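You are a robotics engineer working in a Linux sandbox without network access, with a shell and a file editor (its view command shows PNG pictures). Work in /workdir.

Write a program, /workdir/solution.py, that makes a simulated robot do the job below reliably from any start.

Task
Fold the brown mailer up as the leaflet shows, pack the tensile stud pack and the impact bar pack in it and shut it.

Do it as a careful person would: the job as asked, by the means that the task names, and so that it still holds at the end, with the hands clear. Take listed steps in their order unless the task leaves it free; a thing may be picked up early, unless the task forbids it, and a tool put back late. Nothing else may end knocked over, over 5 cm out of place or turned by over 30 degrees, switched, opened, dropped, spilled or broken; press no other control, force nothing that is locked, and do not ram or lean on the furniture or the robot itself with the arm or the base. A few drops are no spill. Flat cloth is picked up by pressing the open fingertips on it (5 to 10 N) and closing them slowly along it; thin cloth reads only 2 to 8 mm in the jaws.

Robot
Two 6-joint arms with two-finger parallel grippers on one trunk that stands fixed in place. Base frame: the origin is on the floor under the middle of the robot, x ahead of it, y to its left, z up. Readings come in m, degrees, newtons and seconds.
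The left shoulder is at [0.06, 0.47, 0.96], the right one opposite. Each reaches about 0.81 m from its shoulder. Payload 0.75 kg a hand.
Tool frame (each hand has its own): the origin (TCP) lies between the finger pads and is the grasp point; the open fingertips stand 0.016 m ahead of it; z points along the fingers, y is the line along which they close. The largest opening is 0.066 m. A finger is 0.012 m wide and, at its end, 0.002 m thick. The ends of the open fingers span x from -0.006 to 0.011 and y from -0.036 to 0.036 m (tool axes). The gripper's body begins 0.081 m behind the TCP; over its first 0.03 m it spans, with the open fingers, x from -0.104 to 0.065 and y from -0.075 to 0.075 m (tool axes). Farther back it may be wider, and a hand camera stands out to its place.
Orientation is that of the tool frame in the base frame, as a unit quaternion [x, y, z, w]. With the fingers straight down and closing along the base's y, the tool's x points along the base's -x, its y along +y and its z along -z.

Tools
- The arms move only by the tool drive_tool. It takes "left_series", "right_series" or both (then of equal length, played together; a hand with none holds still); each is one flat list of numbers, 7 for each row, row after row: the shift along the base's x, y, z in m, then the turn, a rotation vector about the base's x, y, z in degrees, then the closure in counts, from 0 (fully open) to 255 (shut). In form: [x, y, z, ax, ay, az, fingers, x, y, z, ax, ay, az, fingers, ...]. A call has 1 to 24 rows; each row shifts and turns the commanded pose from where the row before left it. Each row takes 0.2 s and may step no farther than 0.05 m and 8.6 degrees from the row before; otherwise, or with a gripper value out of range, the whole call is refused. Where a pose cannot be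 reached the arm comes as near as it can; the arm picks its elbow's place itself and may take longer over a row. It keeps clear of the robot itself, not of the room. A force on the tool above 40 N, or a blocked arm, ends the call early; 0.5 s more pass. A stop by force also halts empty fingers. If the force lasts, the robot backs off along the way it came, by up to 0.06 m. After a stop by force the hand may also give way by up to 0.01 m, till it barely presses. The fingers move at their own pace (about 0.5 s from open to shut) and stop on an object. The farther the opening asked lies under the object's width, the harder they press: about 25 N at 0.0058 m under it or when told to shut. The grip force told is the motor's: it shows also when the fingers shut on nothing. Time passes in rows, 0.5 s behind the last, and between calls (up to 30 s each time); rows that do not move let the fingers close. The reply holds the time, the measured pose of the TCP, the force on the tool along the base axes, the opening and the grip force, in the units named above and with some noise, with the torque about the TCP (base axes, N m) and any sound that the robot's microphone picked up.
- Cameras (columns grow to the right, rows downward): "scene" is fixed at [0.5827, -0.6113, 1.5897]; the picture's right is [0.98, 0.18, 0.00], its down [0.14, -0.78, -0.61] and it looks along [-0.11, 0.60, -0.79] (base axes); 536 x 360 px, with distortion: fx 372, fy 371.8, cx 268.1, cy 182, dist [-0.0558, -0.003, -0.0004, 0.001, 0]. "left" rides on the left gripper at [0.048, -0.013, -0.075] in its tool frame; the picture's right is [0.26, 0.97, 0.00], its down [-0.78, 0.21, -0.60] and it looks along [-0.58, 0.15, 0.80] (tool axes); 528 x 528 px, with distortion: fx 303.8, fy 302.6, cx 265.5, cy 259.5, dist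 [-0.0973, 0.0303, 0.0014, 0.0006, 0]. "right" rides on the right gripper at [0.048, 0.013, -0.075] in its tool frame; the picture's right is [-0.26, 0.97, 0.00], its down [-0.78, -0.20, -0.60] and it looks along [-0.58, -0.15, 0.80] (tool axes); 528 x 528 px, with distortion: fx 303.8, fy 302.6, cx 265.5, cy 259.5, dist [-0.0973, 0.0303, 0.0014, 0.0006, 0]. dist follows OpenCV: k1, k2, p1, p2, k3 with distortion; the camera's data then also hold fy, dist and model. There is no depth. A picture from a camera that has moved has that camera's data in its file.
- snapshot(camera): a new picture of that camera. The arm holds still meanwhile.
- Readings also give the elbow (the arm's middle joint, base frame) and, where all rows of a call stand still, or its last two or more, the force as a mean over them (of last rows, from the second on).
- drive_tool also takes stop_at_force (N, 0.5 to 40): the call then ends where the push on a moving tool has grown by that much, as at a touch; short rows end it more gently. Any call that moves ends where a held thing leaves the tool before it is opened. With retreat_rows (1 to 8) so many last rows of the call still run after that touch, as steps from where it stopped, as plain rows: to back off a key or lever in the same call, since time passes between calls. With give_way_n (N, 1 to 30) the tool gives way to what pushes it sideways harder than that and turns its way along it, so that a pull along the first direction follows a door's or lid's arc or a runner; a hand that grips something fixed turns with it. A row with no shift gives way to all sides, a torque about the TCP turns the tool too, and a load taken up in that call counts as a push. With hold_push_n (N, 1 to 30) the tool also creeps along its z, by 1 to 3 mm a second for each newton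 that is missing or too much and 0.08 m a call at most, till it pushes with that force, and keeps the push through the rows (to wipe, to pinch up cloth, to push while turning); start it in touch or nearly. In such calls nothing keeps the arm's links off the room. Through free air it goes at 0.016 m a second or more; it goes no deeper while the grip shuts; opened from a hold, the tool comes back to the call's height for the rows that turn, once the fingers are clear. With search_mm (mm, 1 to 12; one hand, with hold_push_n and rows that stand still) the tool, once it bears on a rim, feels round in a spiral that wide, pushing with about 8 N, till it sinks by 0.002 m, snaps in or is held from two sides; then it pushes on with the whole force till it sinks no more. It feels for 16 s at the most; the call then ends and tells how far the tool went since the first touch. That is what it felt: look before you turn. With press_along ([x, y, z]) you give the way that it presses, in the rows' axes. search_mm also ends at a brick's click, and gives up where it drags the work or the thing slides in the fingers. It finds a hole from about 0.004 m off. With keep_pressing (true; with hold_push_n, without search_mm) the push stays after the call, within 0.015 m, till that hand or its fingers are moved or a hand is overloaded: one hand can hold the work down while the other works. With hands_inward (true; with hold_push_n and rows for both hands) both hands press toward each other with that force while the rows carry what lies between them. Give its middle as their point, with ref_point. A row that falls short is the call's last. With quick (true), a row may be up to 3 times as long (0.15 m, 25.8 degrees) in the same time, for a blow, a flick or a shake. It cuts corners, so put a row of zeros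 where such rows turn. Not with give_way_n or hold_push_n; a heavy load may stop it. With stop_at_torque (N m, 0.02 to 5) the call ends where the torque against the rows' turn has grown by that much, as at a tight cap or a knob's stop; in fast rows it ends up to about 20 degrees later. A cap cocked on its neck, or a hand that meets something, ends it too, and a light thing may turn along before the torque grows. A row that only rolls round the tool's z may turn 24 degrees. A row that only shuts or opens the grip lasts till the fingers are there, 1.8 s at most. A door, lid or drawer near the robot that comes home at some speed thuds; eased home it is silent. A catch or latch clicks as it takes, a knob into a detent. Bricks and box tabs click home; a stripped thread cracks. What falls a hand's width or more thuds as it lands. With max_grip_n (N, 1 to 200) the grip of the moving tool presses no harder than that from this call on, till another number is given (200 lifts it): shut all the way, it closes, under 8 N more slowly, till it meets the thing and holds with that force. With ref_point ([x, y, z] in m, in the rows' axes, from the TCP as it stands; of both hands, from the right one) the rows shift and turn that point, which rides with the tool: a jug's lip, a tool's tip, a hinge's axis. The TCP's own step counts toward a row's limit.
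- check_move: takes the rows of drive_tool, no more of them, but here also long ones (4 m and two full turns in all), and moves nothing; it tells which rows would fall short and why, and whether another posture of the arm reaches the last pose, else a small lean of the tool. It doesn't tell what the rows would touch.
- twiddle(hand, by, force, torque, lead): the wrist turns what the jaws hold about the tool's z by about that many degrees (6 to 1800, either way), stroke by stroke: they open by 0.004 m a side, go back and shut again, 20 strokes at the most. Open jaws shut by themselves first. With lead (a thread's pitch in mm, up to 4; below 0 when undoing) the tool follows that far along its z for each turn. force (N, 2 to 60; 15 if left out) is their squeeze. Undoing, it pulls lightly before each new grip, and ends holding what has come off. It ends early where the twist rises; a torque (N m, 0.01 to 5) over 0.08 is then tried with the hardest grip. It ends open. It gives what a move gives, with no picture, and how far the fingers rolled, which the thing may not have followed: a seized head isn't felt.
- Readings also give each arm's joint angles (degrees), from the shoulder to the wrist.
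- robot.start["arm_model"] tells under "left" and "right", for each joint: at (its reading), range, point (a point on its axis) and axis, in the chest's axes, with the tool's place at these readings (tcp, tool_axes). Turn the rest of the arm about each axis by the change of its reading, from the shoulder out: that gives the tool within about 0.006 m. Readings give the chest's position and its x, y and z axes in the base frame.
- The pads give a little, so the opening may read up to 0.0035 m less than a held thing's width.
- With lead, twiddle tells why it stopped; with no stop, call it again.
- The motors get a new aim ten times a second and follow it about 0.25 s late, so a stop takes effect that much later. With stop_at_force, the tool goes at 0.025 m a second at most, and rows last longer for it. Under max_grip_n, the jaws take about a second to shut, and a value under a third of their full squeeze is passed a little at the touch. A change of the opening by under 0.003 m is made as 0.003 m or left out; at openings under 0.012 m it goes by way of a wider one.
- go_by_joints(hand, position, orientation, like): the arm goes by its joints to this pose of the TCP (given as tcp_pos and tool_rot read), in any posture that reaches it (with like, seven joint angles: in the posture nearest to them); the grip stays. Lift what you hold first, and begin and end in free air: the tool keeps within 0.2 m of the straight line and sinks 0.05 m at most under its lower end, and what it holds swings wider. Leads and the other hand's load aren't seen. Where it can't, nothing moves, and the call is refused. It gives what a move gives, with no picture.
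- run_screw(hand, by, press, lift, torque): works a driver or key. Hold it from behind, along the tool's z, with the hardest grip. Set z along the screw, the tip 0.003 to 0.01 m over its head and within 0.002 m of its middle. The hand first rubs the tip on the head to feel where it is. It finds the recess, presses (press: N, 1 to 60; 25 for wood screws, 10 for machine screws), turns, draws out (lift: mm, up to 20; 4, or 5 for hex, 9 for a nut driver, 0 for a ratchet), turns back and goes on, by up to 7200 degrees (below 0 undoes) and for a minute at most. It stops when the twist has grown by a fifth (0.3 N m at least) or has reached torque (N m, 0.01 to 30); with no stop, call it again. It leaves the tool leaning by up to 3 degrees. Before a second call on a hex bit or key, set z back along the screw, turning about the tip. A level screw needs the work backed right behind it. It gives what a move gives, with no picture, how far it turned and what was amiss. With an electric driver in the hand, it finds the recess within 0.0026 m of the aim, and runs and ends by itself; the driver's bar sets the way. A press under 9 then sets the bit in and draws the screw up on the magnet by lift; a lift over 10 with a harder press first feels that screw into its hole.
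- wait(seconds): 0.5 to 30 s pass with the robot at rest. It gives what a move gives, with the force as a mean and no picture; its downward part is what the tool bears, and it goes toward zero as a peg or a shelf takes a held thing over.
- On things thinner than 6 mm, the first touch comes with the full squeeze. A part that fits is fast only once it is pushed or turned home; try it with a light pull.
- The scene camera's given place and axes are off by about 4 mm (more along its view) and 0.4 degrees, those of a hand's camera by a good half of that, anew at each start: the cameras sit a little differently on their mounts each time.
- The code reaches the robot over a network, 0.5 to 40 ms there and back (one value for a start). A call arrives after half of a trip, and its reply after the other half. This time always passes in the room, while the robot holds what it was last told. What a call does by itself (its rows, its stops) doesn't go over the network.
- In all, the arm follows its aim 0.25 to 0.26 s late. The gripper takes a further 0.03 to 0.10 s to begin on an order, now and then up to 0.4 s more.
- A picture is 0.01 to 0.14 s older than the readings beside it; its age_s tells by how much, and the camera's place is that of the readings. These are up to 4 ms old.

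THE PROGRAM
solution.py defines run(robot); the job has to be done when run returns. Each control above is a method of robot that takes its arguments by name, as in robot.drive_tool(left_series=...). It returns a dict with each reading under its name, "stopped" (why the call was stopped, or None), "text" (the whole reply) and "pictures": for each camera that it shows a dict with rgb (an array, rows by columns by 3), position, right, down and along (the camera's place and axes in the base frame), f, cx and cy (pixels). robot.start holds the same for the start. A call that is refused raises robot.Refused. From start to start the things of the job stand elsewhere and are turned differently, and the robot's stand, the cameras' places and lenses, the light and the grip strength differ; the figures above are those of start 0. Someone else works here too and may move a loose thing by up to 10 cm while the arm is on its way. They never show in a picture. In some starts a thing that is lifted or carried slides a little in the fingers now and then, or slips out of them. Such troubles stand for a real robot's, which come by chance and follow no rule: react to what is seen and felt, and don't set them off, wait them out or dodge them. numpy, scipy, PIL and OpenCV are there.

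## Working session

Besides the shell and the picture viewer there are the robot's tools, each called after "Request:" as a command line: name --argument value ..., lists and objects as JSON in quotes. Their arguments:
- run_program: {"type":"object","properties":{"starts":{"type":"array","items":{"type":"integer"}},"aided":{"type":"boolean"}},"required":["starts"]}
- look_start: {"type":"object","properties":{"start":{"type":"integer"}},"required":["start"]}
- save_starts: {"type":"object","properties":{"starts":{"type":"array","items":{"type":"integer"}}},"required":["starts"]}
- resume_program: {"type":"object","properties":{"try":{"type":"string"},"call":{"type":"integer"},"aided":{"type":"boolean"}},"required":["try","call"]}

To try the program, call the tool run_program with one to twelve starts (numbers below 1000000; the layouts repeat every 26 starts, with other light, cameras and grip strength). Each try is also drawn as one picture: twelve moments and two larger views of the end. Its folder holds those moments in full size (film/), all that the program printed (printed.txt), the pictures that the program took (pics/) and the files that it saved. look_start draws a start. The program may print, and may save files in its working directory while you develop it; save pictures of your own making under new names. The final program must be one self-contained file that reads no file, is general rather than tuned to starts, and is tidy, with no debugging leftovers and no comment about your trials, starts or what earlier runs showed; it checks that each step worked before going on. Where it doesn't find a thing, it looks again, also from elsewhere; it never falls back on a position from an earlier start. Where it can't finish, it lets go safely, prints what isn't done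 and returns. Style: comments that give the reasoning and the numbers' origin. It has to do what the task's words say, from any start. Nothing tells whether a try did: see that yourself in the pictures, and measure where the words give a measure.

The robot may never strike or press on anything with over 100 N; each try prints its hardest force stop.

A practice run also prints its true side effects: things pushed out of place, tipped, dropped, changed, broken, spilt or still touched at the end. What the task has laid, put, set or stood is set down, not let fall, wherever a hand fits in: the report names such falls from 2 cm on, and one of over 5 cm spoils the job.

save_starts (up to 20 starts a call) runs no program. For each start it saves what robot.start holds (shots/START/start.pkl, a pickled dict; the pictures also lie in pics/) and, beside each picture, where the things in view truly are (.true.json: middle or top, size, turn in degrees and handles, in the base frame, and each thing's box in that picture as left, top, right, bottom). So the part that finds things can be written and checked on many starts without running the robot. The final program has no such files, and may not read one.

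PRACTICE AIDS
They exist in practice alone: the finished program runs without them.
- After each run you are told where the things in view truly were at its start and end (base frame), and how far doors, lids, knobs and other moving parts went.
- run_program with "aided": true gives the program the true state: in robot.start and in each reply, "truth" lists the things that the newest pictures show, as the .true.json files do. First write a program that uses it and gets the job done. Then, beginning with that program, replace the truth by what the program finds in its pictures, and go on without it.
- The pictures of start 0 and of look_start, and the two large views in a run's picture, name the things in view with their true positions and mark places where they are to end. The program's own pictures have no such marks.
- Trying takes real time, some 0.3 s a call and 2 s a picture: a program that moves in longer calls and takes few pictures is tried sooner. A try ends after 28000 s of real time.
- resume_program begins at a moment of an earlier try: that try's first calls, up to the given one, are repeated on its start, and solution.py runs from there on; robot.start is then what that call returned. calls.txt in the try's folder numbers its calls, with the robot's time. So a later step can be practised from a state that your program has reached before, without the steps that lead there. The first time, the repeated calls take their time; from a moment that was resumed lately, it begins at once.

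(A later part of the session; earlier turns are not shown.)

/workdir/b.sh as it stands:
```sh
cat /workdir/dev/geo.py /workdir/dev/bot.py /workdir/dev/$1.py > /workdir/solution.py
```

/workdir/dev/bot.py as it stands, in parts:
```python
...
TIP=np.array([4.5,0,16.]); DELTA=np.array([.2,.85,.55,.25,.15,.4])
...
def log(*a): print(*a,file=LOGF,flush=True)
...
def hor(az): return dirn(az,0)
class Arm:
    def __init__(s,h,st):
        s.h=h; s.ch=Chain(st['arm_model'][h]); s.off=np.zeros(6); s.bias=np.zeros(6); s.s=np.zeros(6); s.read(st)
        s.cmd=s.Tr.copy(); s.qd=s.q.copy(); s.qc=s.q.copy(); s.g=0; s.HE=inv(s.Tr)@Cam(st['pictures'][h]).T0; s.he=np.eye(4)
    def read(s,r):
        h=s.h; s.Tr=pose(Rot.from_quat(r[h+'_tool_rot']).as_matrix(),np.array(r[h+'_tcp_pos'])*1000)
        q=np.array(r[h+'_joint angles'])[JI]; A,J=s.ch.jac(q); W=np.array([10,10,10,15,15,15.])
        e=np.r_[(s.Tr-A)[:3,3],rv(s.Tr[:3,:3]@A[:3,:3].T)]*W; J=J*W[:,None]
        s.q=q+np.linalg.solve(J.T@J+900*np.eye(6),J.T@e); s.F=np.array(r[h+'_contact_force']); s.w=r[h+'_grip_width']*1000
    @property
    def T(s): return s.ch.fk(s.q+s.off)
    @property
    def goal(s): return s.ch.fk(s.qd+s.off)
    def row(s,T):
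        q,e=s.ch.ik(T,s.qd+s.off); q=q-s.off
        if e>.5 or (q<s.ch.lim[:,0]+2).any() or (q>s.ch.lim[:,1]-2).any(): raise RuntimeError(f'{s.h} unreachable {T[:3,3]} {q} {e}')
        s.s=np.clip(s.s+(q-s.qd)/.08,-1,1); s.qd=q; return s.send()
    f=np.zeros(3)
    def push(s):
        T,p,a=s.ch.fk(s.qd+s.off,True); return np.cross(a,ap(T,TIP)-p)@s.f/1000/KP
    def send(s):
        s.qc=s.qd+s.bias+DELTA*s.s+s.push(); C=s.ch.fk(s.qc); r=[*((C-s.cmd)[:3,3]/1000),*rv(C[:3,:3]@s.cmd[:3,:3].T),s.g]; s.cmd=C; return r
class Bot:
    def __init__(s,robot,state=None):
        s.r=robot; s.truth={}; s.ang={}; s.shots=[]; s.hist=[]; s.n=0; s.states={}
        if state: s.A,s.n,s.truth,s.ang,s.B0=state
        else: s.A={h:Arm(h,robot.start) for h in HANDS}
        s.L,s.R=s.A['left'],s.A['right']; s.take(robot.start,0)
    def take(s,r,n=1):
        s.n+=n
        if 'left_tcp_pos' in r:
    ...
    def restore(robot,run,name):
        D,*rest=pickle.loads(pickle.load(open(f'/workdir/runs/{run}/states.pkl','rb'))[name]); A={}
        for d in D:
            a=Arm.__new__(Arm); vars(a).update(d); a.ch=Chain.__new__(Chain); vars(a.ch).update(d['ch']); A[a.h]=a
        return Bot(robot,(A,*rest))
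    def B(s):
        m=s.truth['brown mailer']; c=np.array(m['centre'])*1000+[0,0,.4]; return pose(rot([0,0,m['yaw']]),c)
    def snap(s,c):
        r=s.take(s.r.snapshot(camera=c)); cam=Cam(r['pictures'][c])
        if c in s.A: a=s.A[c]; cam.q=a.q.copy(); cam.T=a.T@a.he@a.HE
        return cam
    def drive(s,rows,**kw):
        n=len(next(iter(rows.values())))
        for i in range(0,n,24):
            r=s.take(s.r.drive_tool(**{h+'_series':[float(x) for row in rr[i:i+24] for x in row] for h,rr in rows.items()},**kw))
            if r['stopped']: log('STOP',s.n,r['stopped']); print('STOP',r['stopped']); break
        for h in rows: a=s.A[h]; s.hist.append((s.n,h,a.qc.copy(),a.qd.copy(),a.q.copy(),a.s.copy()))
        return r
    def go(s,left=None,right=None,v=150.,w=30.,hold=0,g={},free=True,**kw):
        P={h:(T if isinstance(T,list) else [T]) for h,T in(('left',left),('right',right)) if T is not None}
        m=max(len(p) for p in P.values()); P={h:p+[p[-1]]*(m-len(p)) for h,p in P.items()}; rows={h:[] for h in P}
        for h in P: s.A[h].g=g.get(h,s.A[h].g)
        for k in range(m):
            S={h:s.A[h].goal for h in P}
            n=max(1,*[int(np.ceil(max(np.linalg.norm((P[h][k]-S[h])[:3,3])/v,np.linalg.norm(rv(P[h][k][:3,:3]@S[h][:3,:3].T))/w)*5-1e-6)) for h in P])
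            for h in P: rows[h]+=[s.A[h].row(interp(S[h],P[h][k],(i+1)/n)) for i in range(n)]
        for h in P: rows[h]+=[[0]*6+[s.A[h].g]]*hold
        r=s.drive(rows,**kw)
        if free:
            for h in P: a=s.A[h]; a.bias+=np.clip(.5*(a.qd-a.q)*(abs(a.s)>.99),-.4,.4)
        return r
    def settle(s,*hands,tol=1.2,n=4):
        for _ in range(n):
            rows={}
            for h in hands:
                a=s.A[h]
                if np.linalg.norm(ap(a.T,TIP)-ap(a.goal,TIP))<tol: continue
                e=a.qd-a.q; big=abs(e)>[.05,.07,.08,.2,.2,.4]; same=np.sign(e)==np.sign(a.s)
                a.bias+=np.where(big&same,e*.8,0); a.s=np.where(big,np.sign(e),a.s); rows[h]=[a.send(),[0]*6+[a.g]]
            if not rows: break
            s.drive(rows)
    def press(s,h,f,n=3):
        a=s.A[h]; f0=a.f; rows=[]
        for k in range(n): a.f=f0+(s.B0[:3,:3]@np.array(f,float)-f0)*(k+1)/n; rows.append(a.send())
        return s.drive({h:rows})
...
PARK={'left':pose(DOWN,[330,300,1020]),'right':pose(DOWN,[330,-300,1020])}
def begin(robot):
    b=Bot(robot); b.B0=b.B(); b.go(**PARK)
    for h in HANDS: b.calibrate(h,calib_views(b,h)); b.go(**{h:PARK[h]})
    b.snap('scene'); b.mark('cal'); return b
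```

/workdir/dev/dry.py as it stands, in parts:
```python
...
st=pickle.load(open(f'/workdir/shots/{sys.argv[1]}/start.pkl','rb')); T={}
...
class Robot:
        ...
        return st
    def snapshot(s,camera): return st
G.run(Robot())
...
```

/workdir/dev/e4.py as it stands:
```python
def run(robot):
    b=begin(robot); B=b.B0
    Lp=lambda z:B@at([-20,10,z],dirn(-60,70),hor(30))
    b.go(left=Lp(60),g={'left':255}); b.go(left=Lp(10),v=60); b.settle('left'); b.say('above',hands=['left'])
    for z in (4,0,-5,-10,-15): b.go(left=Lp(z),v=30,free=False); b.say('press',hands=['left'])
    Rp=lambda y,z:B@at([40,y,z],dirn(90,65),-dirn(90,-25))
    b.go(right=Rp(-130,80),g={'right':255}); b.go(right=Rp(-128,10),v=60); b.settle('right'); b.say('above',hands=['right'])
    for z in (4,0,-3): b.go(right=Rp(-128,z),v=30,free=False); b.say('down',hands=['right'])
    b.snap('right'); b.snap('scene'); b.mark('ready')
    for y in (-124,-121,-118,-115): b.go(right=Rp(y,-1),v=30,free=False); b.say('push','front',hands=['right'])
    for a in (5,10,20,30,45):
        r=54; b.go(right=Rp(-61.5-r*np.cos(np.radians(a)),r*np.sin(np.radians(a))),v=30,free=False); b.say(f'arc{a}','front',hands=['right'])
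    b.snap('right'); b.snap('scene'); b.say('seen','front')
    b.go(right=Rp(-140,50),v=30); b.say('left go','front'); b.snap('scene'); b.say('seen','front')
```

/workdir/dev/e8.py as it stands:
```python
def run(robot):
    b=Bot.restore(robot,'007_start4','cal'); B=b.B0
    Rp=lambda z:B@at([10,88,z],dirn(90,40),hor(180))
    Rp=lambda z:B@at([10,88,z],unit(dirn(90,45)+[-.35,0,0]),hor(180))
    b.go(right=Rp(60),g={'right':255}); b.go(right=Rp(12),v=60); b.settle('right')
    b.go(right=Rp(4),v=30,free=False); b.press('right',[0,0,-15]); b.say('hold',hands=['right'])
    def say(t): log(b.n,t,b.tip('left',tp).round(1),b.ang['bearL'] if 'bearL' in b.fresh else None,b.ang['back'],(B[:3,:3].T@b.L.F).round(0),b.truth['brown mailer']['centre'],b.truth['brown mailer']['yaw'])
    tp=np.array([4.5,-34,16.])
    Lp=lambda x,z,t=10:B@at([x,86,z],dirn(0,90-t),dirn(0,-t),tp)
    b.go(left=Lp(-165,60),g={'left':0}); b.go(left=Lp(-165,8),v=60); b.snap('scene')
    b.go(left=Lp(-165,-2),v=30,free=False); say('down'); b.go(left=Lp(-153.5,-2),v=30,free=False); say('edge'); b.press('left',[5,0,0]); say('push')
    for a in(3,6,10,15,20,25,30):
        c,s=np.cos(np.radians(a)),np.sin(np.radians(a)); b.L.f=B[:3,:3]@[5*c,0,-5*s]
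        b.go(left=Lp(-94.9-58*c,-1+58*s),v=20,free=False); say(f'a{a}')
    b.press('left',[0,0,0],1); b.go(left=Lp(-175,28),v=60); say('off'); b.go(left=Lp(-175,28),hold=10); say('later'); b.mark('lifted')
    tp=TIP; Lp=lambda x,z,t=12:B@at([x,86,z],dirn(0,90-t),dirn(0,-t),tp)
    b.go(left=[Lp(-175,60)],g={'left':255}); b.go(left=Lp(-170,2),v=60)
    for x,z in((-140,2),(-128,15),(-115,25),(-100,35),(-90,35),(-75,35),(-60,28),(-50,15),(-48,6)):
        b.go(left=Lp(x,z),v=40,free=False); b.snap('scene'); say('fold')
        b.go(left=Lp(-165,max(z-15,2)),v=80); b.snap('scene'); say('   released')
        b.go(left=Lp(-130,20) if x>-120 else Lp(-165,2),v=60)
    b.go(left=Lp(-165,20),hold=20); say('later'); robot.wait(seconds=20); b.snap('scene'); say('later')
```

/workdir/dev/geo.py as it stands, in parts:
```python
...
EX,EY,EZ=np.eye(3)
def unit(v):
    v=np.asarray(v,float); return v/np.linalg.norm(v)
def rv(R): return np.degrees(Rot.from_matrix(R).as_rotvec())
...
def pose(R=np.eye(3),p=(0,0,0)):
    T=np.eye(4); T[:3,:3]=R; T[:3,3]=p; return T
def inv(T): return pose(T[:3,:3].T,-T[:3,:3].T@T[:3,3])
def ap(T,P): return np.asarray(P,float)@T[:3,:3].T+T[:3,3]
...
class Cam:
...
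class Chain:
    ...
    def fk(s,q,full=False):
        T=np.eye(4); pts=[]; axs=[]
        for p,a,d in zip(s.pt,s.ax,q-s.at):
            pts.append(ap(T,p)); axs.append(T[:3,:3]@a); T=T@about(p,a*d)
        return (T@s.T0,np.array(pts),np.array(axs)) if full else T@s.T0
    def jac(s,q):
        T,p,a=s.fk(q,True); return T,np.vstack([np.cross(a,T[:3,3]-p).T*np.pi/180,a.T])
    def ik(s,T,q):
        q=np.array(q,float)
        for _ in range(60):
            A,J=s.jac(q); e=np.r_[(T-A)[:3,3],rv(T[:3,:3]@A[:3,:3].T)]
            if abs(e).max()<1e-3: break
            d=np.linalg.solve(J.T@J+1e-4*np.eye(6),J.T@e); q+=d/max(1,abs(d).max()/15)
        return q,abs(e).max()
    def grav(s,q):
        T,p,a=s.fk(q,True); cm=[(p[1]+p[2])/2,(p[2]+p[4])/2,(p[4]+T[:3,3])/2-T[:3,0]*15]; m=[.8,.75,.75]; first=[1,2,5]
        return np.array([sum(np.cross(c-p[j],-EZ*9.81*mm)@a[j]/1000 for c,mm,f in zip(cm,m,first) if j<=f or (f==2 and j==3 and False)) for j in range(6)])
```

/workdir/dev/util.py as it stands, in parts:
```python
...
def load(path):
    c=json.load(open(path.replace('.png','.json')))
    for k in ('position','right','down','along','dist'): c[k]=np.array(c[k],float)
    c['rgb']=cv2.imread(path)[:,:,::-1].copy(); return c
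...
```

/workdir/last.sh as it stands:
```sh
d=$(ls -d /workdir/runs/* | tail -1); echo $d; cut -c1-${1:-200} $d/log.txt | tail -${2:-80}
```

Request:
run_program --starts '[4,9]' --aided true

```text
start 4: the program ran to its end; ended at 354 s after 184 calls; force stops 0; side effects: none; picture: runs/017_start4/film.png
truly, at the start (base frame, m): brown mailer middle [0.371, 0.027, 0.741], turned -53.0 degrees; tensile stud pack middle [0.647, -0.148, 0.756], turned -17.0 degrees; brown mailer inside top [0.375, 0.029, 0.743], turned -53.0 degrees; impact bar pack middle [0.62, -0.24, 0.756], turned -17.0 degrees; brown mailer left outer wall middle [0.294, 0.129, 0.741], turned to 0.0 degrees (shut 90.0, open 0.0); brown mailer left wall top middle [0.274, 0.155, 0.741], turned to 0.0 degrees (shut 90.0, open 0.0); brown mailer left front ear middle [0.226, 0.07, 0.741], turned to -0.0 degrees (shut 90.0, open 0.0); brown mailer left inner wall middle [0.255, 0.181, 0.741], turned to 0.0 degrees (shut 90.0, open 0.0); brown mailer left back ear middle [0.369, 0.179, 0.741], turned to 0.0 degrees (shut 90.0, open 0.0); brown mailer front wall middle [0.299, -0.028, 0.741], turned to 0.0 degrees (shut 90.0, open 0.0); brown mailer back wall middle [0.444, 0.082, 0.741], turned to -0.0 degrees (shut 90.0, open 0.0); brown mailer left lid wing middle [0.451, 0.223, 0.741], turned to 0.0 degrees (shut 90.0, open 0.0); brown mailer lid middle [0.515, 0.136, 0.741], turned to -0.0 degrees (shut 90.0, open 0.0); brown mailer right outer wall middle [0.449, -0.075, 0.741], turned to 0.0 degrees (shut 90.0, open 0.0); brown mailer right front ear middle [0.374, -0.125, 0.741], turned to -0.0 degrees (shut 90.0, open 0.0); brown mailer right back ear middle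 [0.517, -0.016, 0.741], turned to 0.0 degrees (shut 90.0, open 0.0)
truly, at the end (base frame, m): brown mailer middle [0.371, 0.027, 0.741], turned -53.0 degrees; tensile stud pack middle [0.647, -0.148, 0.756], turned -17.0 degrees; brown mailer inside top [0.375, 0.029, 0.743], turned -53.0 degrees; impact bar pack middle [0.62, -0.24, 0.756], turned -17.0 degrees; mailer leaflet middle [0.669, 0.338, 0.873], turned -60.0 degrees; brown mailer left lid wing middle [0.451, 0.223, 0.741], turned to 0.0 degrees (shut 90.0, open 0.0); brown mailer right front ear middle [0.374, -0.125, 0.741], turned to -0.0 degrees (shut 90.0, open 0.0); brown mailer right inner wall middle [0.488, -0.127, 0.741], turned to 0.0 degrees (shut 90.0, open 0.0); brown mailer right wall top middle [0.469, -0.101, 0.741], turned to 0.0 degrees (shut 90.0, open 0.0); brown mailer left back ear middle [0.369, 0.179, 0.741], turned to 0.0 degrees (shut 90.0, open 0.0); brown mailer right outer wall middle [0.449, -0.075, 0.741], turned to 0.0 degrees (shut 90.0, open 0.0); brown mailer tuck flap middle [0.584, 0.188, 0.741], turned to -0.0 degrees (shut 90.0, open 0.0); dispatch board middle [0.634, -0.194, 0.744], turned -17.0 degrees; brown mailer left inner wall middle [0.255, 0.181, 0.741], turned to 0.0 degrees (shut 90.0, open 0.0); brown mailer lid middle [0.515, 0.136, 0.741], turned to -0.0 degrees (shut 90.0, open 0.0); brown mailer left wall top middle [0.274, 0.155, 0.741], turned to 0.0 degrees (shut 90.0, open 0.0)
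truly, parts that move: brown mailer left outer wall turns from 90 (shut) to 0 (open) degrees: 0 at the start, 0 to 0 on the way, 0 at the end; brown mailer left wall top turns from 90 (shut) to 0 (open) degrees: 0 at the start, 0 to 0 on the way, 0 at the end; brown mailer left front ear turns from 90 (shut) to 0 (open) degrees: -0 at the start, -0 to -0 on the way, -0 at the end; brown mailer left inner wall turns from 90 (shut) to 0 (open) degrees: 0 at the start, 0 to 0 on the way, 0 at the end; brown mailer left back ear turns from 90 (shut) to 0 (open) degrees: 0 at the start, 0 to 0 on the way, 0 at the end; brown mailer front wall turns from 90 (shut) to 0 (open) degrees: 0 at the start, 0 to 0 on the way, 0 at the end; brown mailer back wall turns from 90 (shut) to 0 (open) degrees: -0 at the start, -0 to -0 on the way, -0 at the end; brown mailer left lid wing turns from 90 (shut) to 0 (open) degrees: 0 at the start, 0 to 0 on the way, 0 at the end

start 9: the program ran to its end; ended at 347 s after 184 calls; force stops 0; side effects: none; picture: runs/017_start9/film.png
truly, at the start (base frame, m): brown mailer middle [0.37, 0.032, 0.741], turned -33.0 degrees; tensile stud pack middle [0.682, -0.182, 0.756], turned -24.0 degrees; brown mailer inside top [0.372, 0.035, 0.743], turned -33.0 degrees; impact bar pack middle [0.644, -0.27, 0.756], turned -24.0 degrees; brown mailer left outer wall middle [0.263, 0.101, 0.741], turned to 0.0 degrees (shut 90.0, open 0.0); brown mailer left wall top middle [0.235, 0.119, 0.741], turned to 0.0 degrees (shut 90.0, open 0.0); brown mailer left front ear middle [0.219, 0.023, 0.741], turned to -0.0 degrees (shut 90.0, open 0.0); brown mailer right front ear middle [0.424, -0.11, 0.741], turned to -0.0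 degrees (shut 90.0, open 0.0); brown mailer left inner wall middle [0.208, 0.137, 0.741], turned to 0.0 degrees (shut 90.0, open 0.0); brown mailer left back ear middle [0.316, 0.174, 0.741], turned to 0.0 degrees (shut 90.0, open 0.0); brown mailer front wall middle [0.321, -0.044, 0.741], turned to 0.0 degrees (shut 90.0, open 0.0); brown mailer back wall middle [0.42, 0.108, 0.741], turned to -0.0 degrees (shut 90.0, open 0.0); brown mailer right inner wall middle [0.532, -0.073, 0.741], turned to 0.0 degrees (shut 90.0, open 0.0); brown mailer right wall top middle [0.505, -0.055, 0.741], turned to 0.0 degrees (shut 90.0, open 0.0); brown mailer right outer wall middle [0.478, -0.038, 0.741], turned to 0.0 degrees (shut 90.0, open 0.0); brown mailer left lid wing middle [0.377, 0.244, 0.741], turned to 0.0 degrees (shut 90.0, open 0.0)
truly, at the end (base frame, m): brown mailer middle [0.37, 0.032, 0.741], turned -33.0 degrees; tensile stud pack middle [0.682, -0.182, 0.756], turned -24.0 degrees; brown mailer inside top [0.372, 0.035, 0.743], turned -33.0 degrees; impact bar pack middle [0.644, -0.27, 0.756], turned -24.0 degrees; brown mailer left lid wing middle [0.377, 0.244, 0.741], turned to 0.0 degrees (shut 90.0, open 0.0); brown mailer tuck flap middle [0.515, 0.255, 0.741], turned to -0.0 degrees (shut 90.0, open 0.0); brown mailer lid middle [0.468, 0.183, 0.741], turned to 0.0 degrees (shut 90.0, open 0.0); brown mailer right front ear middle [0.424, -0.11, 0.741], turned to -0.0 degrees (shut 90.0, open 0.0); brown mailer left back ear middle [0.316, 0.174, 0.741], turned to 0.0 degrees (shut 90.0, open 0.0); brown mailer right inner wall middle [0.532, -0.073, 0.741], turned to 0.0 degrees (shut 90.0, open 0.0); brown mailer right wall top middle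 [0.505, -0.055, 0.741], turned to 0.0 degrees (shut 90.0, open 0.0); brown mailer right outer wall middle [0.478, -0.038, 0.741], turned to 0.0 degrees (shut 90.0, open 0.0); brown mailer front wall middle [0.321, -0.044, 0.741], turned to 0.0 degrees (shut 90.0, open 0.0); brown mailer back wall middle [0.42, 0.108, 0.741], turned to -0.0 degrees (shut 90.0, open 0.0); dispatch board middle [0.663, -0.226, 0.744], turned -24.0 degrees; mailer leaflet middle [0.782, 0.368, 0.873], turned -44.0 degrees
truly, parts that move: brown mailer left outer wall turns from 90 (shut) to 0 (open) degrees: 0 at the start, 0 to 0 on the way, 0 at the end; brown mailer left wall top turns from 90 (shut) to 0 (open) degrees: 0 at the start, 0 to 0 on the way, 0 at the end; brown mailer left front ear turns from 90 (shut) to 0 (open) degrees: -0 at the start, -0 to -0 on the way, -0 at the end; brown mailer right front ear turns from 90 (shut) to 0 (open) degrees: -0 at the start, -0 to -0 on the way, -0 at the end; brown mailer left inner wall turns from 90 (shut) to 0 (open) degrees: 0 at the start, 0 to 0 on the way, 0 at the end; brown mailer left back ear turns from 90 (shut) to 0 (open) degrees: 0 at the start, 0 to 0 on the way, 0 at the end; brown mailer front wall turns from 90 (shut) to 0 (open) degrees: 0 at the start, 0 to 0 on the way, 0 at the end; brown mailer back wall turns from 90 (shut) to 0 (open) degrees: -0 at the start, -0 to -0 on the way, -0 at the end
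```

```bash
cd /workdir && sh last.sh 400
```

```text
/workdir/runs/017_start9
left [25. 15. 80. 10. 60. 10.] [24.92 16.85 80.02  9.81 60.39 10.31] time: 1.4
left_tcp_pos: [0.5186, 0.2243, 1.0123]
left_tool_rot: [0.097, 0.972, -0.137, 0.163]
left_contact_force: [13.1, -5.2, 1.2]
left_ft_torque: [0.08, 0.08, 0.09]
left_grip_width: 0.0659
left_grip_force: 0.1
left_joint angles: [24.9, 16.8, 0.0, 80.0, 9.8, 60.4, 10.3]
left_elbow: [0.19, 0.4091, 1
right [ 25.  15.  80. -10.  60.  10.] [25.2  15.49 80.85 -9.8  60.57 10.39] time: 2.7
left_tcp_pos: [0.5186, 0.2241, 1.0124]
left_tool_rot: [0.097, 0.972, -0.137, 0.164]
left_contact_force: [11.3, -5.2, 2.0]
left_ft_torque: [0.08, 0.16, 0.01]
left_grip_width: 0.0659
left_grip_force: 0.1
left_joint angles: [24.9, 16.8, 0.0, 80.1, 9.9, 60.3, 10.3]
left_elbow: [0.19, 0.4091, 1
```

```bash
cd /workdir && cat > dev/id3.py <<'E'
import sys; sys.path.insert(0,'/workdir/dev')
from geo import *
pan=[]
for run in('017_start4','017_start9'):
  am,D=pickle.load(open(f'runs/{run}/D.pkl','rb'))
  for h in('left','right'):
    ch=Chain(am[h]); QC=np.array([d[0][h] for d in D]); Q=np.array([d[1][h] for d in D]); H=np.array([d[2] for d in D])
    E=QC-Q; dC=np.diff(QC,axis=0,prepend=QC[:1]); dQ=np.diff(Q,axis=0,prepend=Q[:1]); G=np.array([ch.grav(q) for q in Q])
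    print(run,h,'drift 3',abs(dQ[H==3]).mean(0),'drift 20',abs(dQ[H==20]).mean(0))
    for j in range(6):
        m=abs(dC[:,j])>1.99; s=np.sign(dC[m,j]); g=G[m,j]
        A=np.c_[s,s*abs(g),g,np.ones(m.sum())] if j else np.c_[s,np.ones(m.sum())]; y=np.linalg.lstsq(A,E[m,j],rcond=None)[0]
        print('  j',j,'sign,sign*|g|,g,1',y.round(3),'res %.3f'%(A@y-E[m,j]).std(),'g',g.min().round(1),g.max().round(1))
        im=np.full((220,260,3),255,np.uint8); cv2.line(im,(0,110),(260,110),(200,200,200))
        x=G[:,j] if j else Q[:,0]; x=(x-x.min())/np.ptp(x)*240+10
        for k in np.where(m)[0]: cv2.circle(im,(int(x[k]),int(110-E[k,j]*50)),2,(0,0,255) if dC[k,j]>0 else (255,0,0),-1 if abs(dC[k,j])>4 else 1)
        pan.append(im)
cv2.imwrite('view/a.png',np.vstack([np.hstack(pan[i:i+6]) for i in range(0,24,6)]))
E
python3 dev/id3.py
```

```text
017_start4 left drift 3 [0.02 0.04 0.05 0.09 0.07 0.06] drift 20 [0.03 0.05 0.11 0.02 0.01 0.04]
  j 0 sign,sign*|g|,g,1 [0.28 0.19] res 0.155 g 0.0 0.0
  j 1 sign,sign*|g|,g,1 [ 0.24  0.07 -0.14 -0.39] res 0.121 g 1.5 6.1
  j 2 sign,sign*|g|,g,1 [ 0.25  0.07 -0.21  0.17] res 0.152 g 2.7 3.7
  j 3 sign,sign*|g|,g,1 [ 0.17  0.05 -0.48  0.07] res 0.251 g -0.5 0.6
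  j 4 sign,sign*|g|,g,1 [ 0.14 -0.06 -0.74  0.34] res 0.191 g -0.3 0.4
  j 5 sign,sign*|g|,g,1 [ 0.45 -2.09 -0.28  0.12] res 0.276 g -0.1 0.1
017_start4 right drift 3 [0.02 0.05 0.08 0.06 0.07 0.05] drift 20 [0.03 0.05 0.11 0.02 0.02 0.01]
  j 0 sign,sign*|g|,g,1 [0.26 0.04] res 0.091 g 0.0 0.0
  j 1 sign,sign*|g|,g,1 [ 0.17  0.08 -0.21  0.47] res 0.137 g 3.3 7.8
  j 2 sign,sign*|g|,g,1 [ 0.42  0.01 -0.14 -0.23] res 0.209 g 2.2 3.9
  j 3 sign,sign*|g|,g,1 [ 0.21  0.01 -0.6   0.02] res 0.164 g -0.2 0.6
  j 4 sign,sign*|g|,g,1 [ 0.14  0.1  -0.43  0.06] res 0.174 g -0.5 0.5
  j 5 sign,sign*|g|,g,1 [ 0.34 -0.05 -0.11  0.12] res 0.203 g -0.1 0.1
017_start9 left drift 3 [0.02 0.03 0.07 0.05 0.05 0.03] drift 20 [0.05 0.07 0.12 0.02 0.04 0.02]
  j 0 sign,sign*|g|,g,1 [0.37 0.05] res 0.114 g 0.0 0.0
  j 1 sign,sign*|g|,g,1 [ 0.27  0.06 -0.16 -0.33] res 0.139 g 1.5 6.1
  j 2 sign,sign*|g|,g,1 [ 0.23  0.07 -0.36  0.8 ] res 0.143 g 2.7 3.7
  j 3 sign,sign*|g|,g,1 [ 0.13  0.03 -0.52  0.04] res 0.215 g -0.5 0.6
  j 4 sign,sign*|g|,g,1 [ 0.2  -0.21 -0.45  0.1 ] res 0.177 g -0.3 0.4
  j 5 sign,sign*|g|,g,1 [ 0.23  0.95 -1.03  0.03] res 0.258 g -0.1 0.1
017_start9 right drift 3 [0.02 0.06 0.06 0.05 0.05 0.06] drift 20 [0.03 0.05 0.06 0.03 0.02 0.04]
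  j 0 sign,sign*|g|,g,1 [0.32 0.03] res 0.096 g 0.0 0.0
  j 1 sign,sign*|g|,g,1 [ 0.18  0.08 -0.21  0.44] res 0.127 g 3.2 7.8
  j 2 sign,sign*|g|,g,1 [ 0.41 -0.01 -0.09 -0.38] res 0.209 g 2.2 3.9
  j 3 sign,sign*|g|,g,1 [ 0.11  0.18 -0.51 -0.04] res 0.143 g -0.2 0.6
  j 4 sign,sign*|g|,g,1 [ 0.09  0.18 -0.45  0.05] res 0.173 g -0.5 0.5
  j 5 sign,sign*|g|,g,1 [0.35 0.76 0.15 0.06] res 0.189 g -0.1 0.1
```

View /workdir/view/a.png

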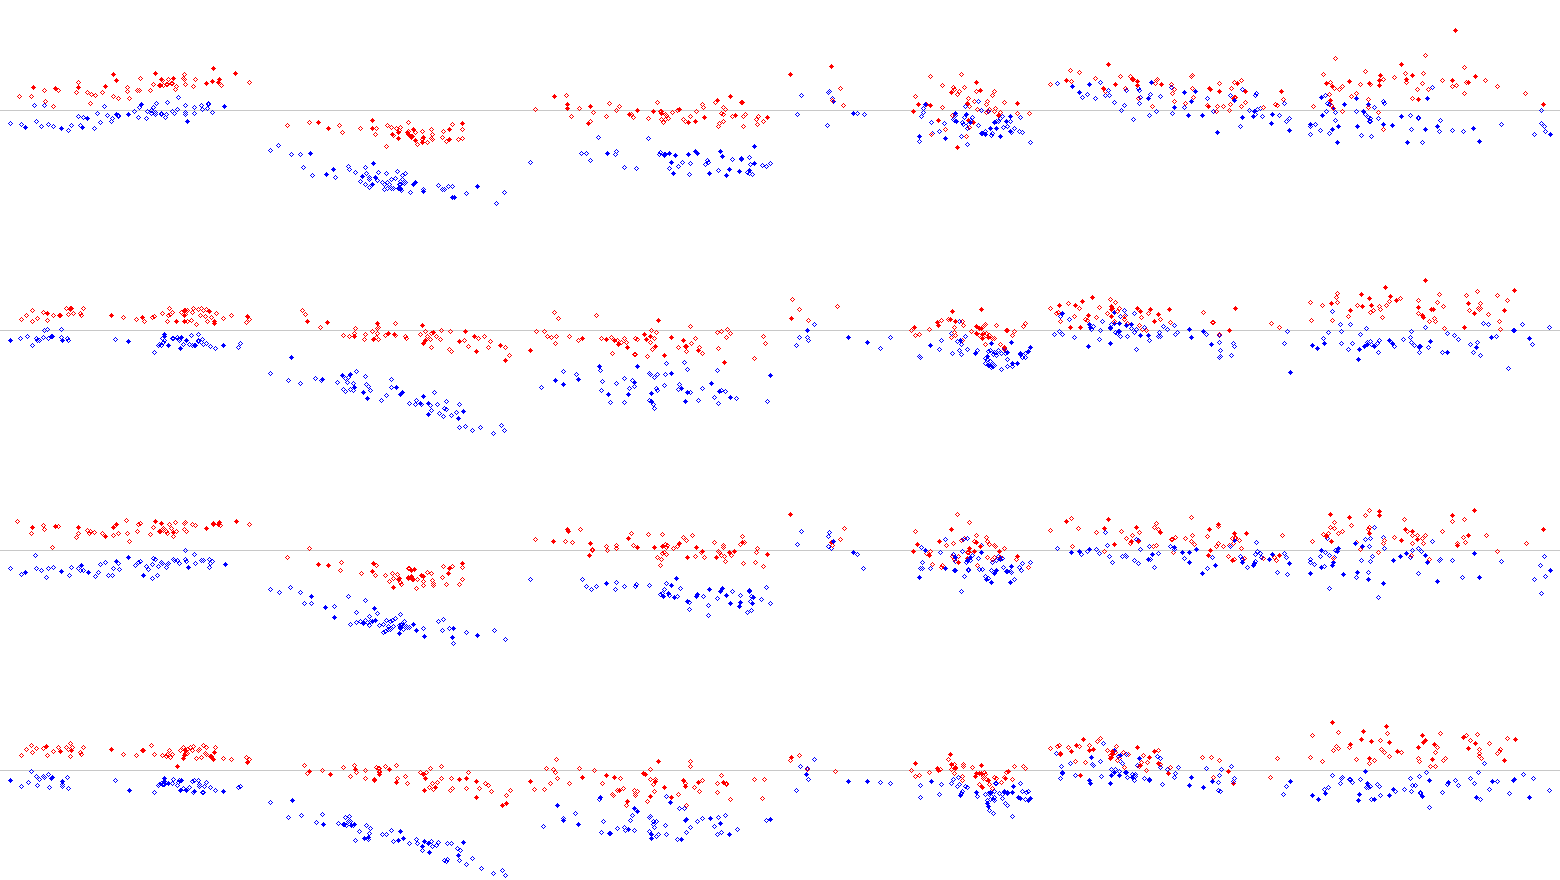

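```bash
cd /workdir && cat > dev/id4.py <<'E'
import sys; sys.path.insert(0,'/workdir/dev')
from geo import *
def gb(ch,q):
    # gravity torque bases: unit weights at points along the links
    T,p,a=ch.fk(q,True); out=[]
    ux=unit(p[2]-p[1]); 
    for c,last in (((p[1]+p[2])/2,1),((p[2]+p[4])/2,2),(ap(T,[0,0,-130]),5)):
        out.append([np.cross(c-p[j],-EZ*9.81)@a[j]/1000*(j<=last) for j in range(6)])
    for d,last in((T[:3,0],5),(T[:3,2],5),(np.cross(a[1],ux),1)):
        out.append([np.cross(d*10,-EZ*9.81)@a[j]/1000*(j<=last) for j in range(6)])
    return np.array(out)
for run in('017_start4','017_start9'):
  am,D=pickle.load(open(f'runs/{run}/D.pkl','rb'))
  for h in('left','right'):
    ch=Chain(am[h]); QC=np.array([d[0][h] for d in D]); Q=np.array([d[1][h] for d in D]); H=np.array([d[2] for d in D])
    E=QC-Q; dC=np.diff(QC,axis=0,prepend=QC[:1]); m=(abs(dC)>1.99).all(1); E=E[m]; S=np.sign(dC[m]); G=np.array([gb(ch,q) for q in Q[m]]); J=np.array([ch.jac(q)[1] for q in Q[m]]); Ji=np.linalg.inv(J)
    KP=np.array([1.45,4.6,4.3,.5,1.25,.2]); V=dC[m]/np.ceil(abs(dC[m]).sum(1)/5)[:,None]
    def model(x):
        g=np.einsum('k,nkj->nj',x[:6],G); return -g/(KP*np.r_[1,1,x[24:27],1])+S*(x[6:12]+x[12:18]*abs(g)/KP)+Ji@x[18:24]+x[27:33]*(V-V.std(0)*S)
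    x0=np.r_[.8,.75,.75,0,0,0,np.full(6,.2),np.full(6,.3),np.zeros(6),1,1,1,np.zeros(6)]
    r=least_squares(lambda x:np.r_[(model(x)-E).ravel()/.1,(x-x0)*.5],x0); R=model(r.x)-E; x=r.x
    print(run,h,'mass',x[:6],'f0',x[6:12],'f1',x[12:18],'\n   off',x[18:24],'kp',x[24:27],'v',x[27:],'\n   res',R.std(0),'cart',np.einsum('nij,nj->ni',J,R).std(0),'lag1',[round(np.corrcoef(R[1:,j],R[:-1,j])[0,1],2).item() for j in range(6)])
    if h=='left': print(np.corrcoef(R.T))
E
python3 dev/id4.py
```

```text
017_start4 left mass [ 1.59 -0.27  0.8  -0.47  0.35  2.32] f0 [0.27 0.26 0.29 0.15 0.14 0.45] f1 [ 0.3   0.39  0.38  0.09 -0.05 -1.09] 
   off [-2.15  0.4   0.72  0.02  0.07  0.09] kp [0.62 2.25 1.  ] v [-0.08  0.05  0.07  0.1   0.14  0.  ] 
   res [0.11 0.13 0.17 0.23 0.17 0.26] cart [0.58 0.54 0.57 0.15 0.12 0.14] lag1 [0.09, 0.53, 0.15, -0.01, 0.06, 0.14]
[[ 1.   -0.04  0.14 -0.57  0.23  0.56]
 [-0.04  1.   -0.65  0.05  0.22 -0.05]
 [ 0.14 -0.65  1.   -0.36 -0.6   0.41]
 [-0.57  0.05 -0.36  1.    0.11 -0.79]
 [ 0.23  0.22 -0.6   0.11  1.   -0.12]
 [ 0.56 -0.05  0.41 -0.79 -0.12  1.  ]]
017_start4 right mass [ 1.22  0.02  0.89 -0.12  0.97 -4.84] f0 [0.26 0.21 0.34 0.2  0.15 0.36] f1 [ 0.3   0.47  0.2   0.03  0.05 -0.64] 
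   off [-0.28  0.25 -1.48 -0.02  0.17 -0.05] kp [0.8  2.33 1.22] v [-0.02  0.03 -0.09  0.17  0.12  0.09] 
   res [0.09 0.13 0.21 0.14 0.17 0.2 ] cart [0.53 0.58 0.86 0.15 0.14 0.13] lag1 [0.41, 0.47, 0.49, 0.35, 0.19, 0.48]
017_start9 left mass [ 0.51  0.98  0.34 -0.48 -0.08  4.6 ] f0 [0.36 0.29 0.38 0.16 0.2  0.26] f1 [ 0.3   0.29  0.15 -0.04 -0.86  0.35] 
   off [-0.99  0.52  0.71 -0.01 -0.01  0.03] kp [0.98 1.08 0.54] v [-0.03 -0.01  0.12  0.13  0.15  0.17] 
   res [0.1  0.14 0.15 0.2  0.16 0.24] cart [0.54 0.54 0.58 0.14 0.14 0.15] lag1 [0.25, 0.66, 0.34, 0.16, 0.21, 0.17]
[[ 1.    0.13  0.02 -0.36  0.25  0.45]
 [ 0.13  1.   -0.66  0.04  0.31  0.06]
 [ 0.02 -0.66  1.   -0.32 -0.6   0.22]
 [-0.36  0.04 -0.32  1.    0.19 -0.65]
 [ 0.25  0.31 -0.6   0.19  1.    0.01]
 [ 0.45  0.06  0.22 -0.65  0.01  1.  ]]
017_start9 right mass [ 0.04  1.43  0.09  0.07 -0.12 -2.37] f0 [0.32 0.25 0.42 0.11 0.09 0.38] f1 [ 0.3   0.42 -0.07  1.49  2.53  1.23] 
   off [-0.13  0.09 -1.2  -0.08  0.1   0.02] kp [0.69 0.19 0.08] v [-0.03  0.11  0.02  0.08  0.08  0.13] 
   res [0.09 0.13 0.21 0.13 0.17 0.18] cart [0.55 0.6  0.72 0.13 0.14 0.13] lag1 [0.19, 0.4, 0.61, 0.15, 0.17, 0.21]
```

```bash
cd /workdir && cat > dev/id5.py <<'E'
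import sys; sys.path.insert(0,'/workdir/dev')
from geo import *
def gb(ch,q):
    T,p,a=ch.fk(q,True); u=unit(p[2]-p[1])
    L=[(p[1]+226*u-24*np.cross(a[1],u),1),(p[2]+(p[4]-p[2])*.49,2),(ap(T,[0,0,-106]),5)]
    out=[[np.cross(c-p[j],-EZ*9.81)@a[j]/1000*(j<=last) for j in range(6)] for c,last in L]
    out.append([np.cross(T[:3,0],-EZ*9.81)@a[j]/1000 for j in range(6)])
    return np.array(out)
S_=[]
for run in('017_start4','017_start9'):
  am,D=pickle.load(open(f'runs/{run}/D.pkl','rb'))
  for h in('left','right'):
    ch=Chain(am[h]); QC=np.array([d[0][h] for d in D]); Q=np.array([d[1][h] for d in D])
    E=QC-Q; dC=np.diff(QC,axis=0,prepend=QC[:1]); m=(abs(dC)>1.99).all(1); G=np.array([gb(ch,q) for q in Q[m]]); J=np.array([ch.jac(q)[1] for q in Q[m]])
    F=np.array([np.r_[d[3][h+'_contact_force'],d[3][h+'_ft_torque']] for d in D])[m]
    S_.append((E[m],np.sign(dC[m]),G,J,np.linalg.inv(J),F))
W=np.array([.55,.55,.55,.14,.14,.14])
def res(x,show=False):
    o=[]
    for k,(E,S,G,J,Ji,F) in enumerate(S_):
        y=x[20+k*12:32+k*12]; g=np.einsum('k,nkj->nj',np.r_[.8,1.11,1.12,x[0]],G)*np.r_[0,x[1:6]]
        R=-g+S*(x[6:12]+x[12:18]*abs(g))*y[:6]+Ji@y[6:]-E; C=np.einsum('nij,nj->ni',J,R); o+=[(C/W).ravel(),(y[:6]-1)/.2]
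        if show:
            print(y,C.std(0)); tau=np.einsum('nij,ni->nj',J,F*[.0573,.0573,.0573,1,1,1])
            print('   tau/sign',(tau*S).mean(0),'mean',tau.mean(0),'sd',(tau-S*(tau*S).mean(0)).std(0))
    return np.concatenate(o+[(x[12:18]-.35)/.1])
x0=np.r_[-10,.21,.23,2,.8,3,np.full(6,.25),np.full(6,.35),0,0,np.tile(np.r_[np.ones(6),np.zeros(6)],4)]
r=least_squares(res,x0); np.set_printoptions(precision=3); print(r.x[:6],r.x[6:12],r.x[12:18]); np.set_printoptions(precision=2); res(r.x,True)
E
python3 dev/id5.py
```

```text
[ 2.414  0.118  0.132  0.362  0.361 -3.274] [0.305 0.219 0.391 0.111 0.096 0.324] [0.35  0.401 0.107 0.32  0.261 0.305]
[ 0.9   1.02  1.    0.9   0.93  0.96 -1.54  0.05  1.14 -0.05 -0.03  0.11] [0.63 0.48 0.51 0.15 0.13 0.13]
   tau/sign [-0.24 -0.51 -2.04  0.01 -0.03 -0.12] mean [ 0.05  0.35 -0.09  0.03 -0.22  0.  ] sd [0.75 0.76 0.59 0.41 1.21 0.05]
[ 0.85  1.03  0.99  1.16  0.99  1.02  0.19  0.59 -1.17 -0.09  0.05 -0.02] [0.5  0.46 0.77 0.16 0.15 0.13]
   tau/sign [-0.15 -0.78 -2.01 -0.08  0.06 -0.11] mean [ 0.07  0.36 -0.04  0.06 -0.19  0.  ] sd [1.05 0.85 0.8  0.52 1.56 0.04]
[ 1.14  1.02  1.02  0.87  1.09  0.75 -1.19  0.67  0.69 -0.06 -0.03  0.04] [0.54 0.49 0.52 0.15 0.14 0.15]
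   tau/sign [-0.34 -0.52 -2.13  0.01 -0.07 -0.08] mean [ 0.08  0.37 -0.08  0.05 -0.23  0.02] sd [0.75 0.8  0.59 0.45 1.24 0.05]
[ 1.05  1.01  0.86  0.97  0.86  1.13  0.3   0.54 -0.85 -0.11  0.04  0.03] [0.52 0.51 0.59 0.13 0.16 0.14]
   tau/sign [-0.19 -0.75 -1.75 -0.05  0.08 -0.13] mean [ 0.08  0.33 -0.08  0.05 -0.22  0.  ] sd [1.   0.77 0.91 0.46 1.48 0.03]
```

```bash
cd /workdir
python3 - <<'E'
s=open('/workdir/dev/geo.py').read()
i=s.index("    def grav(s,q):")
s=s[:i]+'''    def grav(s,q):
        T,p,a=s.fk(q,True); u=unit(p[2]-p[1])
        L=[(p[1]+226*u-24*np.cross(a[1],u),.8,1),(p[2]+(p[4]-p[2])*.49,1.11,2),(ap(T,[0,0,-106]),1.12,5)]
        return sum(np.einsum('ij,ij->i',np.cross(c-p,-EZ*9.81e-3*m),a)*(np.arange(6)<=last) for c,m,last in L)
'''
open('/workdir/dev/geo.py','w').write(s)
s=open('/workdir/dev/bot.py').read()
i=s.index("class Arm:"); j=s.index("class Bot:")
s=s[:i]+'''SAG=np.array([0,.118,.132,.36,.36,0]); F0=np.array([.305,.219,.391,.111,.096,.324]); F1=np.array([0,.4,.11,.3,.26,0])
class Arm:
    def __init__(s,h,st):
        s.h=h; s.ch=Chain(st['arm_model'][h]); s.off=np.zeros(6); s.s=np.zeros(6); s.read(st)
        s.cmd=s.Tr.copy(); s.qd=s.q.copy(); s.qc=s.q.copy(); s.g=0; s.HE=inv(s.Tr)@Cam(st['pictures'][h]).T0; s.he=np.eye(4)
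        s.x=np.c_[np.zeros(6),np.ones(6)]; s.P=np.tile(np.diag([.2**2,.15**2]),(6,1,1)); s.f=np.zeros(3); s.qh=s.q.copy(); s.run=np.zeros(6); s.way=0.; s.fr=F0
    def read(s,r):
        h=s.h; s.Tr=pose(Rot.from_quat(r[h+'_tool_rot']).as_matrix(),np.array(r[h+'_tcp_pos'])*1000)
        q=np.array(r[h+'_joint angles'])[JI]; A,J=s.ch.jac(q); W=np.array([10,10,10,15,15,15.])
        e=np.r_[(s.Tr-A)[:3,3],rv(s.Tr[:3,:3]@A[:3,:3].T)]*W; J=J*W[:,None]
        s.q=q+np.linalg.solve(J.T@J+900*np.eye(6),J.T@e); s.F=np.array(r[h+'_contact_force']); s.w=r[h+'_grip_width']*1000
    @property
    def T(s): return s.ch.fk(s.q+s.off)
    @property
    def goal(s): return s.ch.fk(s.qd+s.off)
    def row(s,T):
        q,e=s.ch.ik(T,s.qd+s.off); q=q-s.off
        if e>.5 or (q<s.ch.lim[:,0]+1).any() or (q>s.ch.lim[:,1]-1).any(): raise RuntimeError(f'{s.h} unreachable {T[:3,3]} {q} {e}')
        return s.rowq(q)
    def rowq(s,q):
        d=q-s.qh; mv=abs(d)>[.03,.03,.04,.1,.1,.2]; sg=np.where(mv,np.sign(d),s.s)
        s.run=np.where(sg==s.s,s.run,0)+abs(d)*mv; s.s=sg; s.qh=np.where(mv,q,s.qh); s.way+=abs(q-s.qd)[:5].max(); s.qd=q; return s.send()
    def send(s):
        T,p,a=s.ch.fk(s.qd+s.off,True); push=np.einsum('ij,j->i',np.cross(a,ap(T,TIP)-p),s.f)/1000/KP
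        sag=-SAG*s.ch.grav(s.qd+s.off); s.fr=s.s*(F0+F1*abs(sag+push*SAG*KP))
        s.qc=s.qd+sag+s.x[:,0]+s.fr*s.x[:,1]+push; C=s.ch.fk(s.qc); r=[*((C-s.cmd)[:3,3]/1000),*rv(C[:3,:3]@s.cmd[:3,:3].T),s.g]; s.cmd=C; return r
    def learn(s):
        s.P[:,0,0]+=min(s.way,60)*.0005+.0002; s.way=0.
        for j in np.where(s.run>.3)[0]:
            H=np.array([1,s.fr[j]]); K=s.P[j]@H/(H@s.P[j]@H+[.09,.1,.15,.2,.17,.22][j]**2); s.x[j]+=K*np.clip(s.qd[j]-s.q[j],-.8,.8); s.P[j]-=np.outer(K,H@s.P[j])
        s.qh=s.q.copy(); s.run*=0
'''+s[j:]
s=s.replace("            for h in P: a=s.A[h]; a.bias+=np.clip(.5*(a.qd-a.q)*(abs(a.s)>.99),-.4,.4)\n","            for h in P: s.A[h].learn()\n")
i=s.index("    def settle("); j=s.index("    def press(")
s=s[:i]+'''    def settle(s,*hands,tol=1.2,n=3):
        for _ in range(n):
            H=[h for h in hands if np.linalg.norm(ap(s.A[h].T,TIP)-ap(s.A[h].goal,TIP))>tol]
            if not H: break
            s.drive({h:[s.A[h].rowq(s.A[h].qd)] for h in H})
            for h in H: a=s.A[h]; a.run+=.3*(a.run>0); a.learn()
    def sync(s,h):
        a=s.A[h]; T=pose(p=[0,0,10])@a.Tr; s.take(s.r.go_by_joints(hand=h,position=[float(x) for x in T[:3,3]/1000],orientation=[float(x) for x in Rot.from_matrix(T[:3,:3]).as_quat()]))
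        a.cmd=T; a.qd=a.q.copy(); a.qh=a.q.copy()
'''+s[j:]
s=s.replace("b.B0=b.B(); b.go(**PARK)","b.B0=b.B(); b.sync('left'); b.sync('right'); b.go(**PARK)")
s=s.replace("            if r['stopped']: log('STOP',s.n,r['stopped']); print('STOP',r['stopped']); break","""            if r['stopped']:
                log('STOP',s.n,r['stopped']); print('STOP',r['stopped'][:90])
                for h in rows: a=s.A[h]; a.cmd=a.Tr.copy(); a.qd=a.q.copy(); a.qh=a.q.copy(); a.f=np.zeros(3); a.run*=0
                break""")
s=s.replace("        if free:\n            for h in P: s.A[h].learn()\n","""        if free:
            for h in P: a=s.A[h]; s.errs.append(ap(a.T,TIP)-ap(a.goal,TIP)); a.learn()
""").replace("s.hist=[];","s.hist=[]; s.errs=[];")
open('/workdir/dev/bot.py','w').write(s)
s=open('/workdir/dev/dry.py').read()
s=s.replace("    def snapshot(","    def go_by_joints(s,**kw): return st\n    def wait(s,**kw): return st\n    def snapshot(")
open('/workdir/dev/dry.py','w').write(s)
s=open('/workdir/dev/e8.py').read()
s=s.replace("b=Bot.restore(robot,'007_start4','cal')","b=begin(robot)")
s=s.replace("b.go(left=Lp(-165,60),g={'left':0}); b.go(left=Lp(-165,8),v=60); b.snap('scene')","b.go(left=Lp(-157,60),g={'left':0}); b.go(left=Lp(-157,8),v=60); b.settle('left'); b.snap('scene'); say('above')")
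s=s.replace("b.go(left=Lp(-165,-2),v=30,free=False); say('down'); b.go(left=Lp(-153.5,-2),v=30,free=False); say('edge'); b.press('left',[5,0,0]); say('push')","b.go(left=Lp(-157,-1.5),v=30,free=False); say('down'); b.go(left=Lp(-152.5,-1.),v=30,free=False); say('edge'); b.press('left',[5,0,0]); say('push')")
s+="    log(np.array(b.errs).round(1).tolist()); log(b.L.x.T,b.R.x.T)\n"
open('/workdir/dev/e8.py','w').write(s)
E
sh b.sh e8; python3 dev/dry.py 4 2>&1 | tail -3
```

```text
left min [  32.   -7.   47.  -21.   20. -107.] max [ 62.  51. 125.  25.  96.  80.]
right min [-50.  -7.  59. -44.   9. -61.] max [ 66.  55. 106.  71.  82.  65.]
```

Request:
run_program --starts '[4]' --aided true

```text
start 4: the program ran to its end; ended at 145 s after 96 calls; force stops 0; side effects: sp mailer back is still touched; picture: runs/018_start4/film.png
truly, at the start (base frame, m): brown mailer middle [0.371, 0.027, 0.741], turned -53.0 degrees; tensile stud pack middle [0.647, -0.148, 0.756], turned -17.0 degrees; brown mailer inside top [0.375, 0.029, 0.743], turned -53.0 degrees; impact bar pack middle [0.62, -0.24, 0.756], turned -17.0 degrees; brown mailer left outer wall middle [0.294, 0.129, 0.741], turned to 0.0 degrees (shut 90.0, open 0.0); brown mailer left wall top middle [0.274, 0.155, 0.741], turned to 0.0 degrees (shut 90.0, open 0.0); brown mailer left front ear middle [0.226, 0.07, 0.741], turned to -0.0 degrees (shut 90.0, open 0.0); brown mailer left inner wall middle [0.255, 0.181, 0.741], turned to 0.0 degrees (shut 90.0, open 0.0); brown mailer left back ear middle [0.369, 0.179, 0.741], turned to 0.0 degrees (shut 90.0, open 0.0); brown mailer front wall middle [0.299, -0.028, 0.741], turned to 0.0 degrees (shut 90.0, open 0.0); brown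 mailer back wall middle [0.444, 0.082, 0.741], turned to -0.0 degrees (shut 90.0, open 0.0); brown mailer left lid wing middle [0.451, 0.223, 0.741], turned to 0.0 degrees (shut 90.0, open 0.0); brown mailer lid middle [0.515, 0.136, 0.741], turned to -0.0 degrees (shut 90.0, open 0.0); brown mailer right outer wall middle [0.449, -0.075, 0.741], turned to 0.0 degrees (shut 90.0, open 0.0); brown mailer right front ear middle [0.374, -0.125, 0.741], turned to -0.0 degrees (shut 90.0, open 0.0); brown mailer right back ear middle [0.517, -0.016, 0.741], turned to 0.0 degrees (shut 90.0, open 0.0)
truly, at the end (base frame, m): brown mailer middle [0.381, 0.014, 0.742], turned -53.0 degrees; tensile stud pack middle [0.647, -0.148, 0.756], turned -17.0 degrees; brown mailer inside top [0.384, 0.016, 0.743], turned -53.0 degrees; impact bar pack middle [0.62, -0.24, 0.756], turned -17.0 degrees; brown mailer back wall middle [0.454, 0.069, 0.741], turned to -0.0 degrees (shut 90.0, open 0.0); brown mailer left back ear middle [0.379, 0.166, 0.745], turned to 7.7 degrees (shut 90.0, open 0.0); brown mailer left inner wall middle [0.265, 0.169, 0.742], turned to 0.0 degrees (shut 90.0, open 0.0); brown mailer left wall top middle [0.284, 0.143, 0.742], turned to -0.0 degrees (shut 90.0, open 0.0); brown mailer lid middle [0.525, 0.122, 0.741], turned to 0.0 degrees (shut 90.0, open 0.0); brown mailer left outer wall middle [0.304, 0.116, 0.742], turned to 0.0 degrees (shut 90.0, open 0.0); brown mailer right back ear middle [0.526, -0.03, 0.742], turned to 0.0 degrees (shut 90.0, open 0.0); brown mailer left lid wing middle [0.461, 0.21, 0.742], turned to 0.1 degrees (shut 90.0, open 0.0); brown mailer right lid wing middle [0.591, 0.036, 0.742], turned to 0.1 degrees (shut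 90.0, open 0.0); brown mailer right outer wall middle [0.458, -0.088, 0.742], turned to 0.0 degrees (shut 90.0, open 0.0); brown mailer front wall middle [0.308, -0.04, 0.742], turned to -0.0 degrees (shut 90.0, open 0.0); brown mailer tuck flap middle [0.594, 0.174, 0.742], turned to 0.0 degrees (shut 90.0, open 0.0)
truly, parts that move: brown mailer left outer wall turns from 90 (shut) to 0 (open) degrees: 0 at the start, 0 to 0 on the way, 0 at the end; brown mailer left wall top turns from 90 (shut) to 0 (open) degrees: 0 at the start, 0 to 0 on the way, -0 at the end; brown mailer left front ear turns from 90 (shut) to 0 (open) degrees: -0 at the start, -0 to -0 on the way, 0 at the end; brown mailer left inner wall turns from 90 (shut) to 0 (open) degrees: 0 at the start, 0 to 0 on the way, 0 at the end; brown mailer left back ear turns from 90 (shut) to 0 (open) degrees: 0 at the start, 0 to 29.7 on the way, 7.7 at the end; brown mailer front wall turns from 90 (shut) to 0 (open) degrees: 0 at the start, 0 to 0 on the way, -0 at the end; brown mailer back wall turns from 90 (shut) to 0 (open) degrees: -0 at the start, -0 to -0 on the way, -0 at the end; brown mailer left lid wing turns from 90 (shut) to 0 (open) degrees: 0 at the start, 0 to 0.1 on the way, 0.1 at the end
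```

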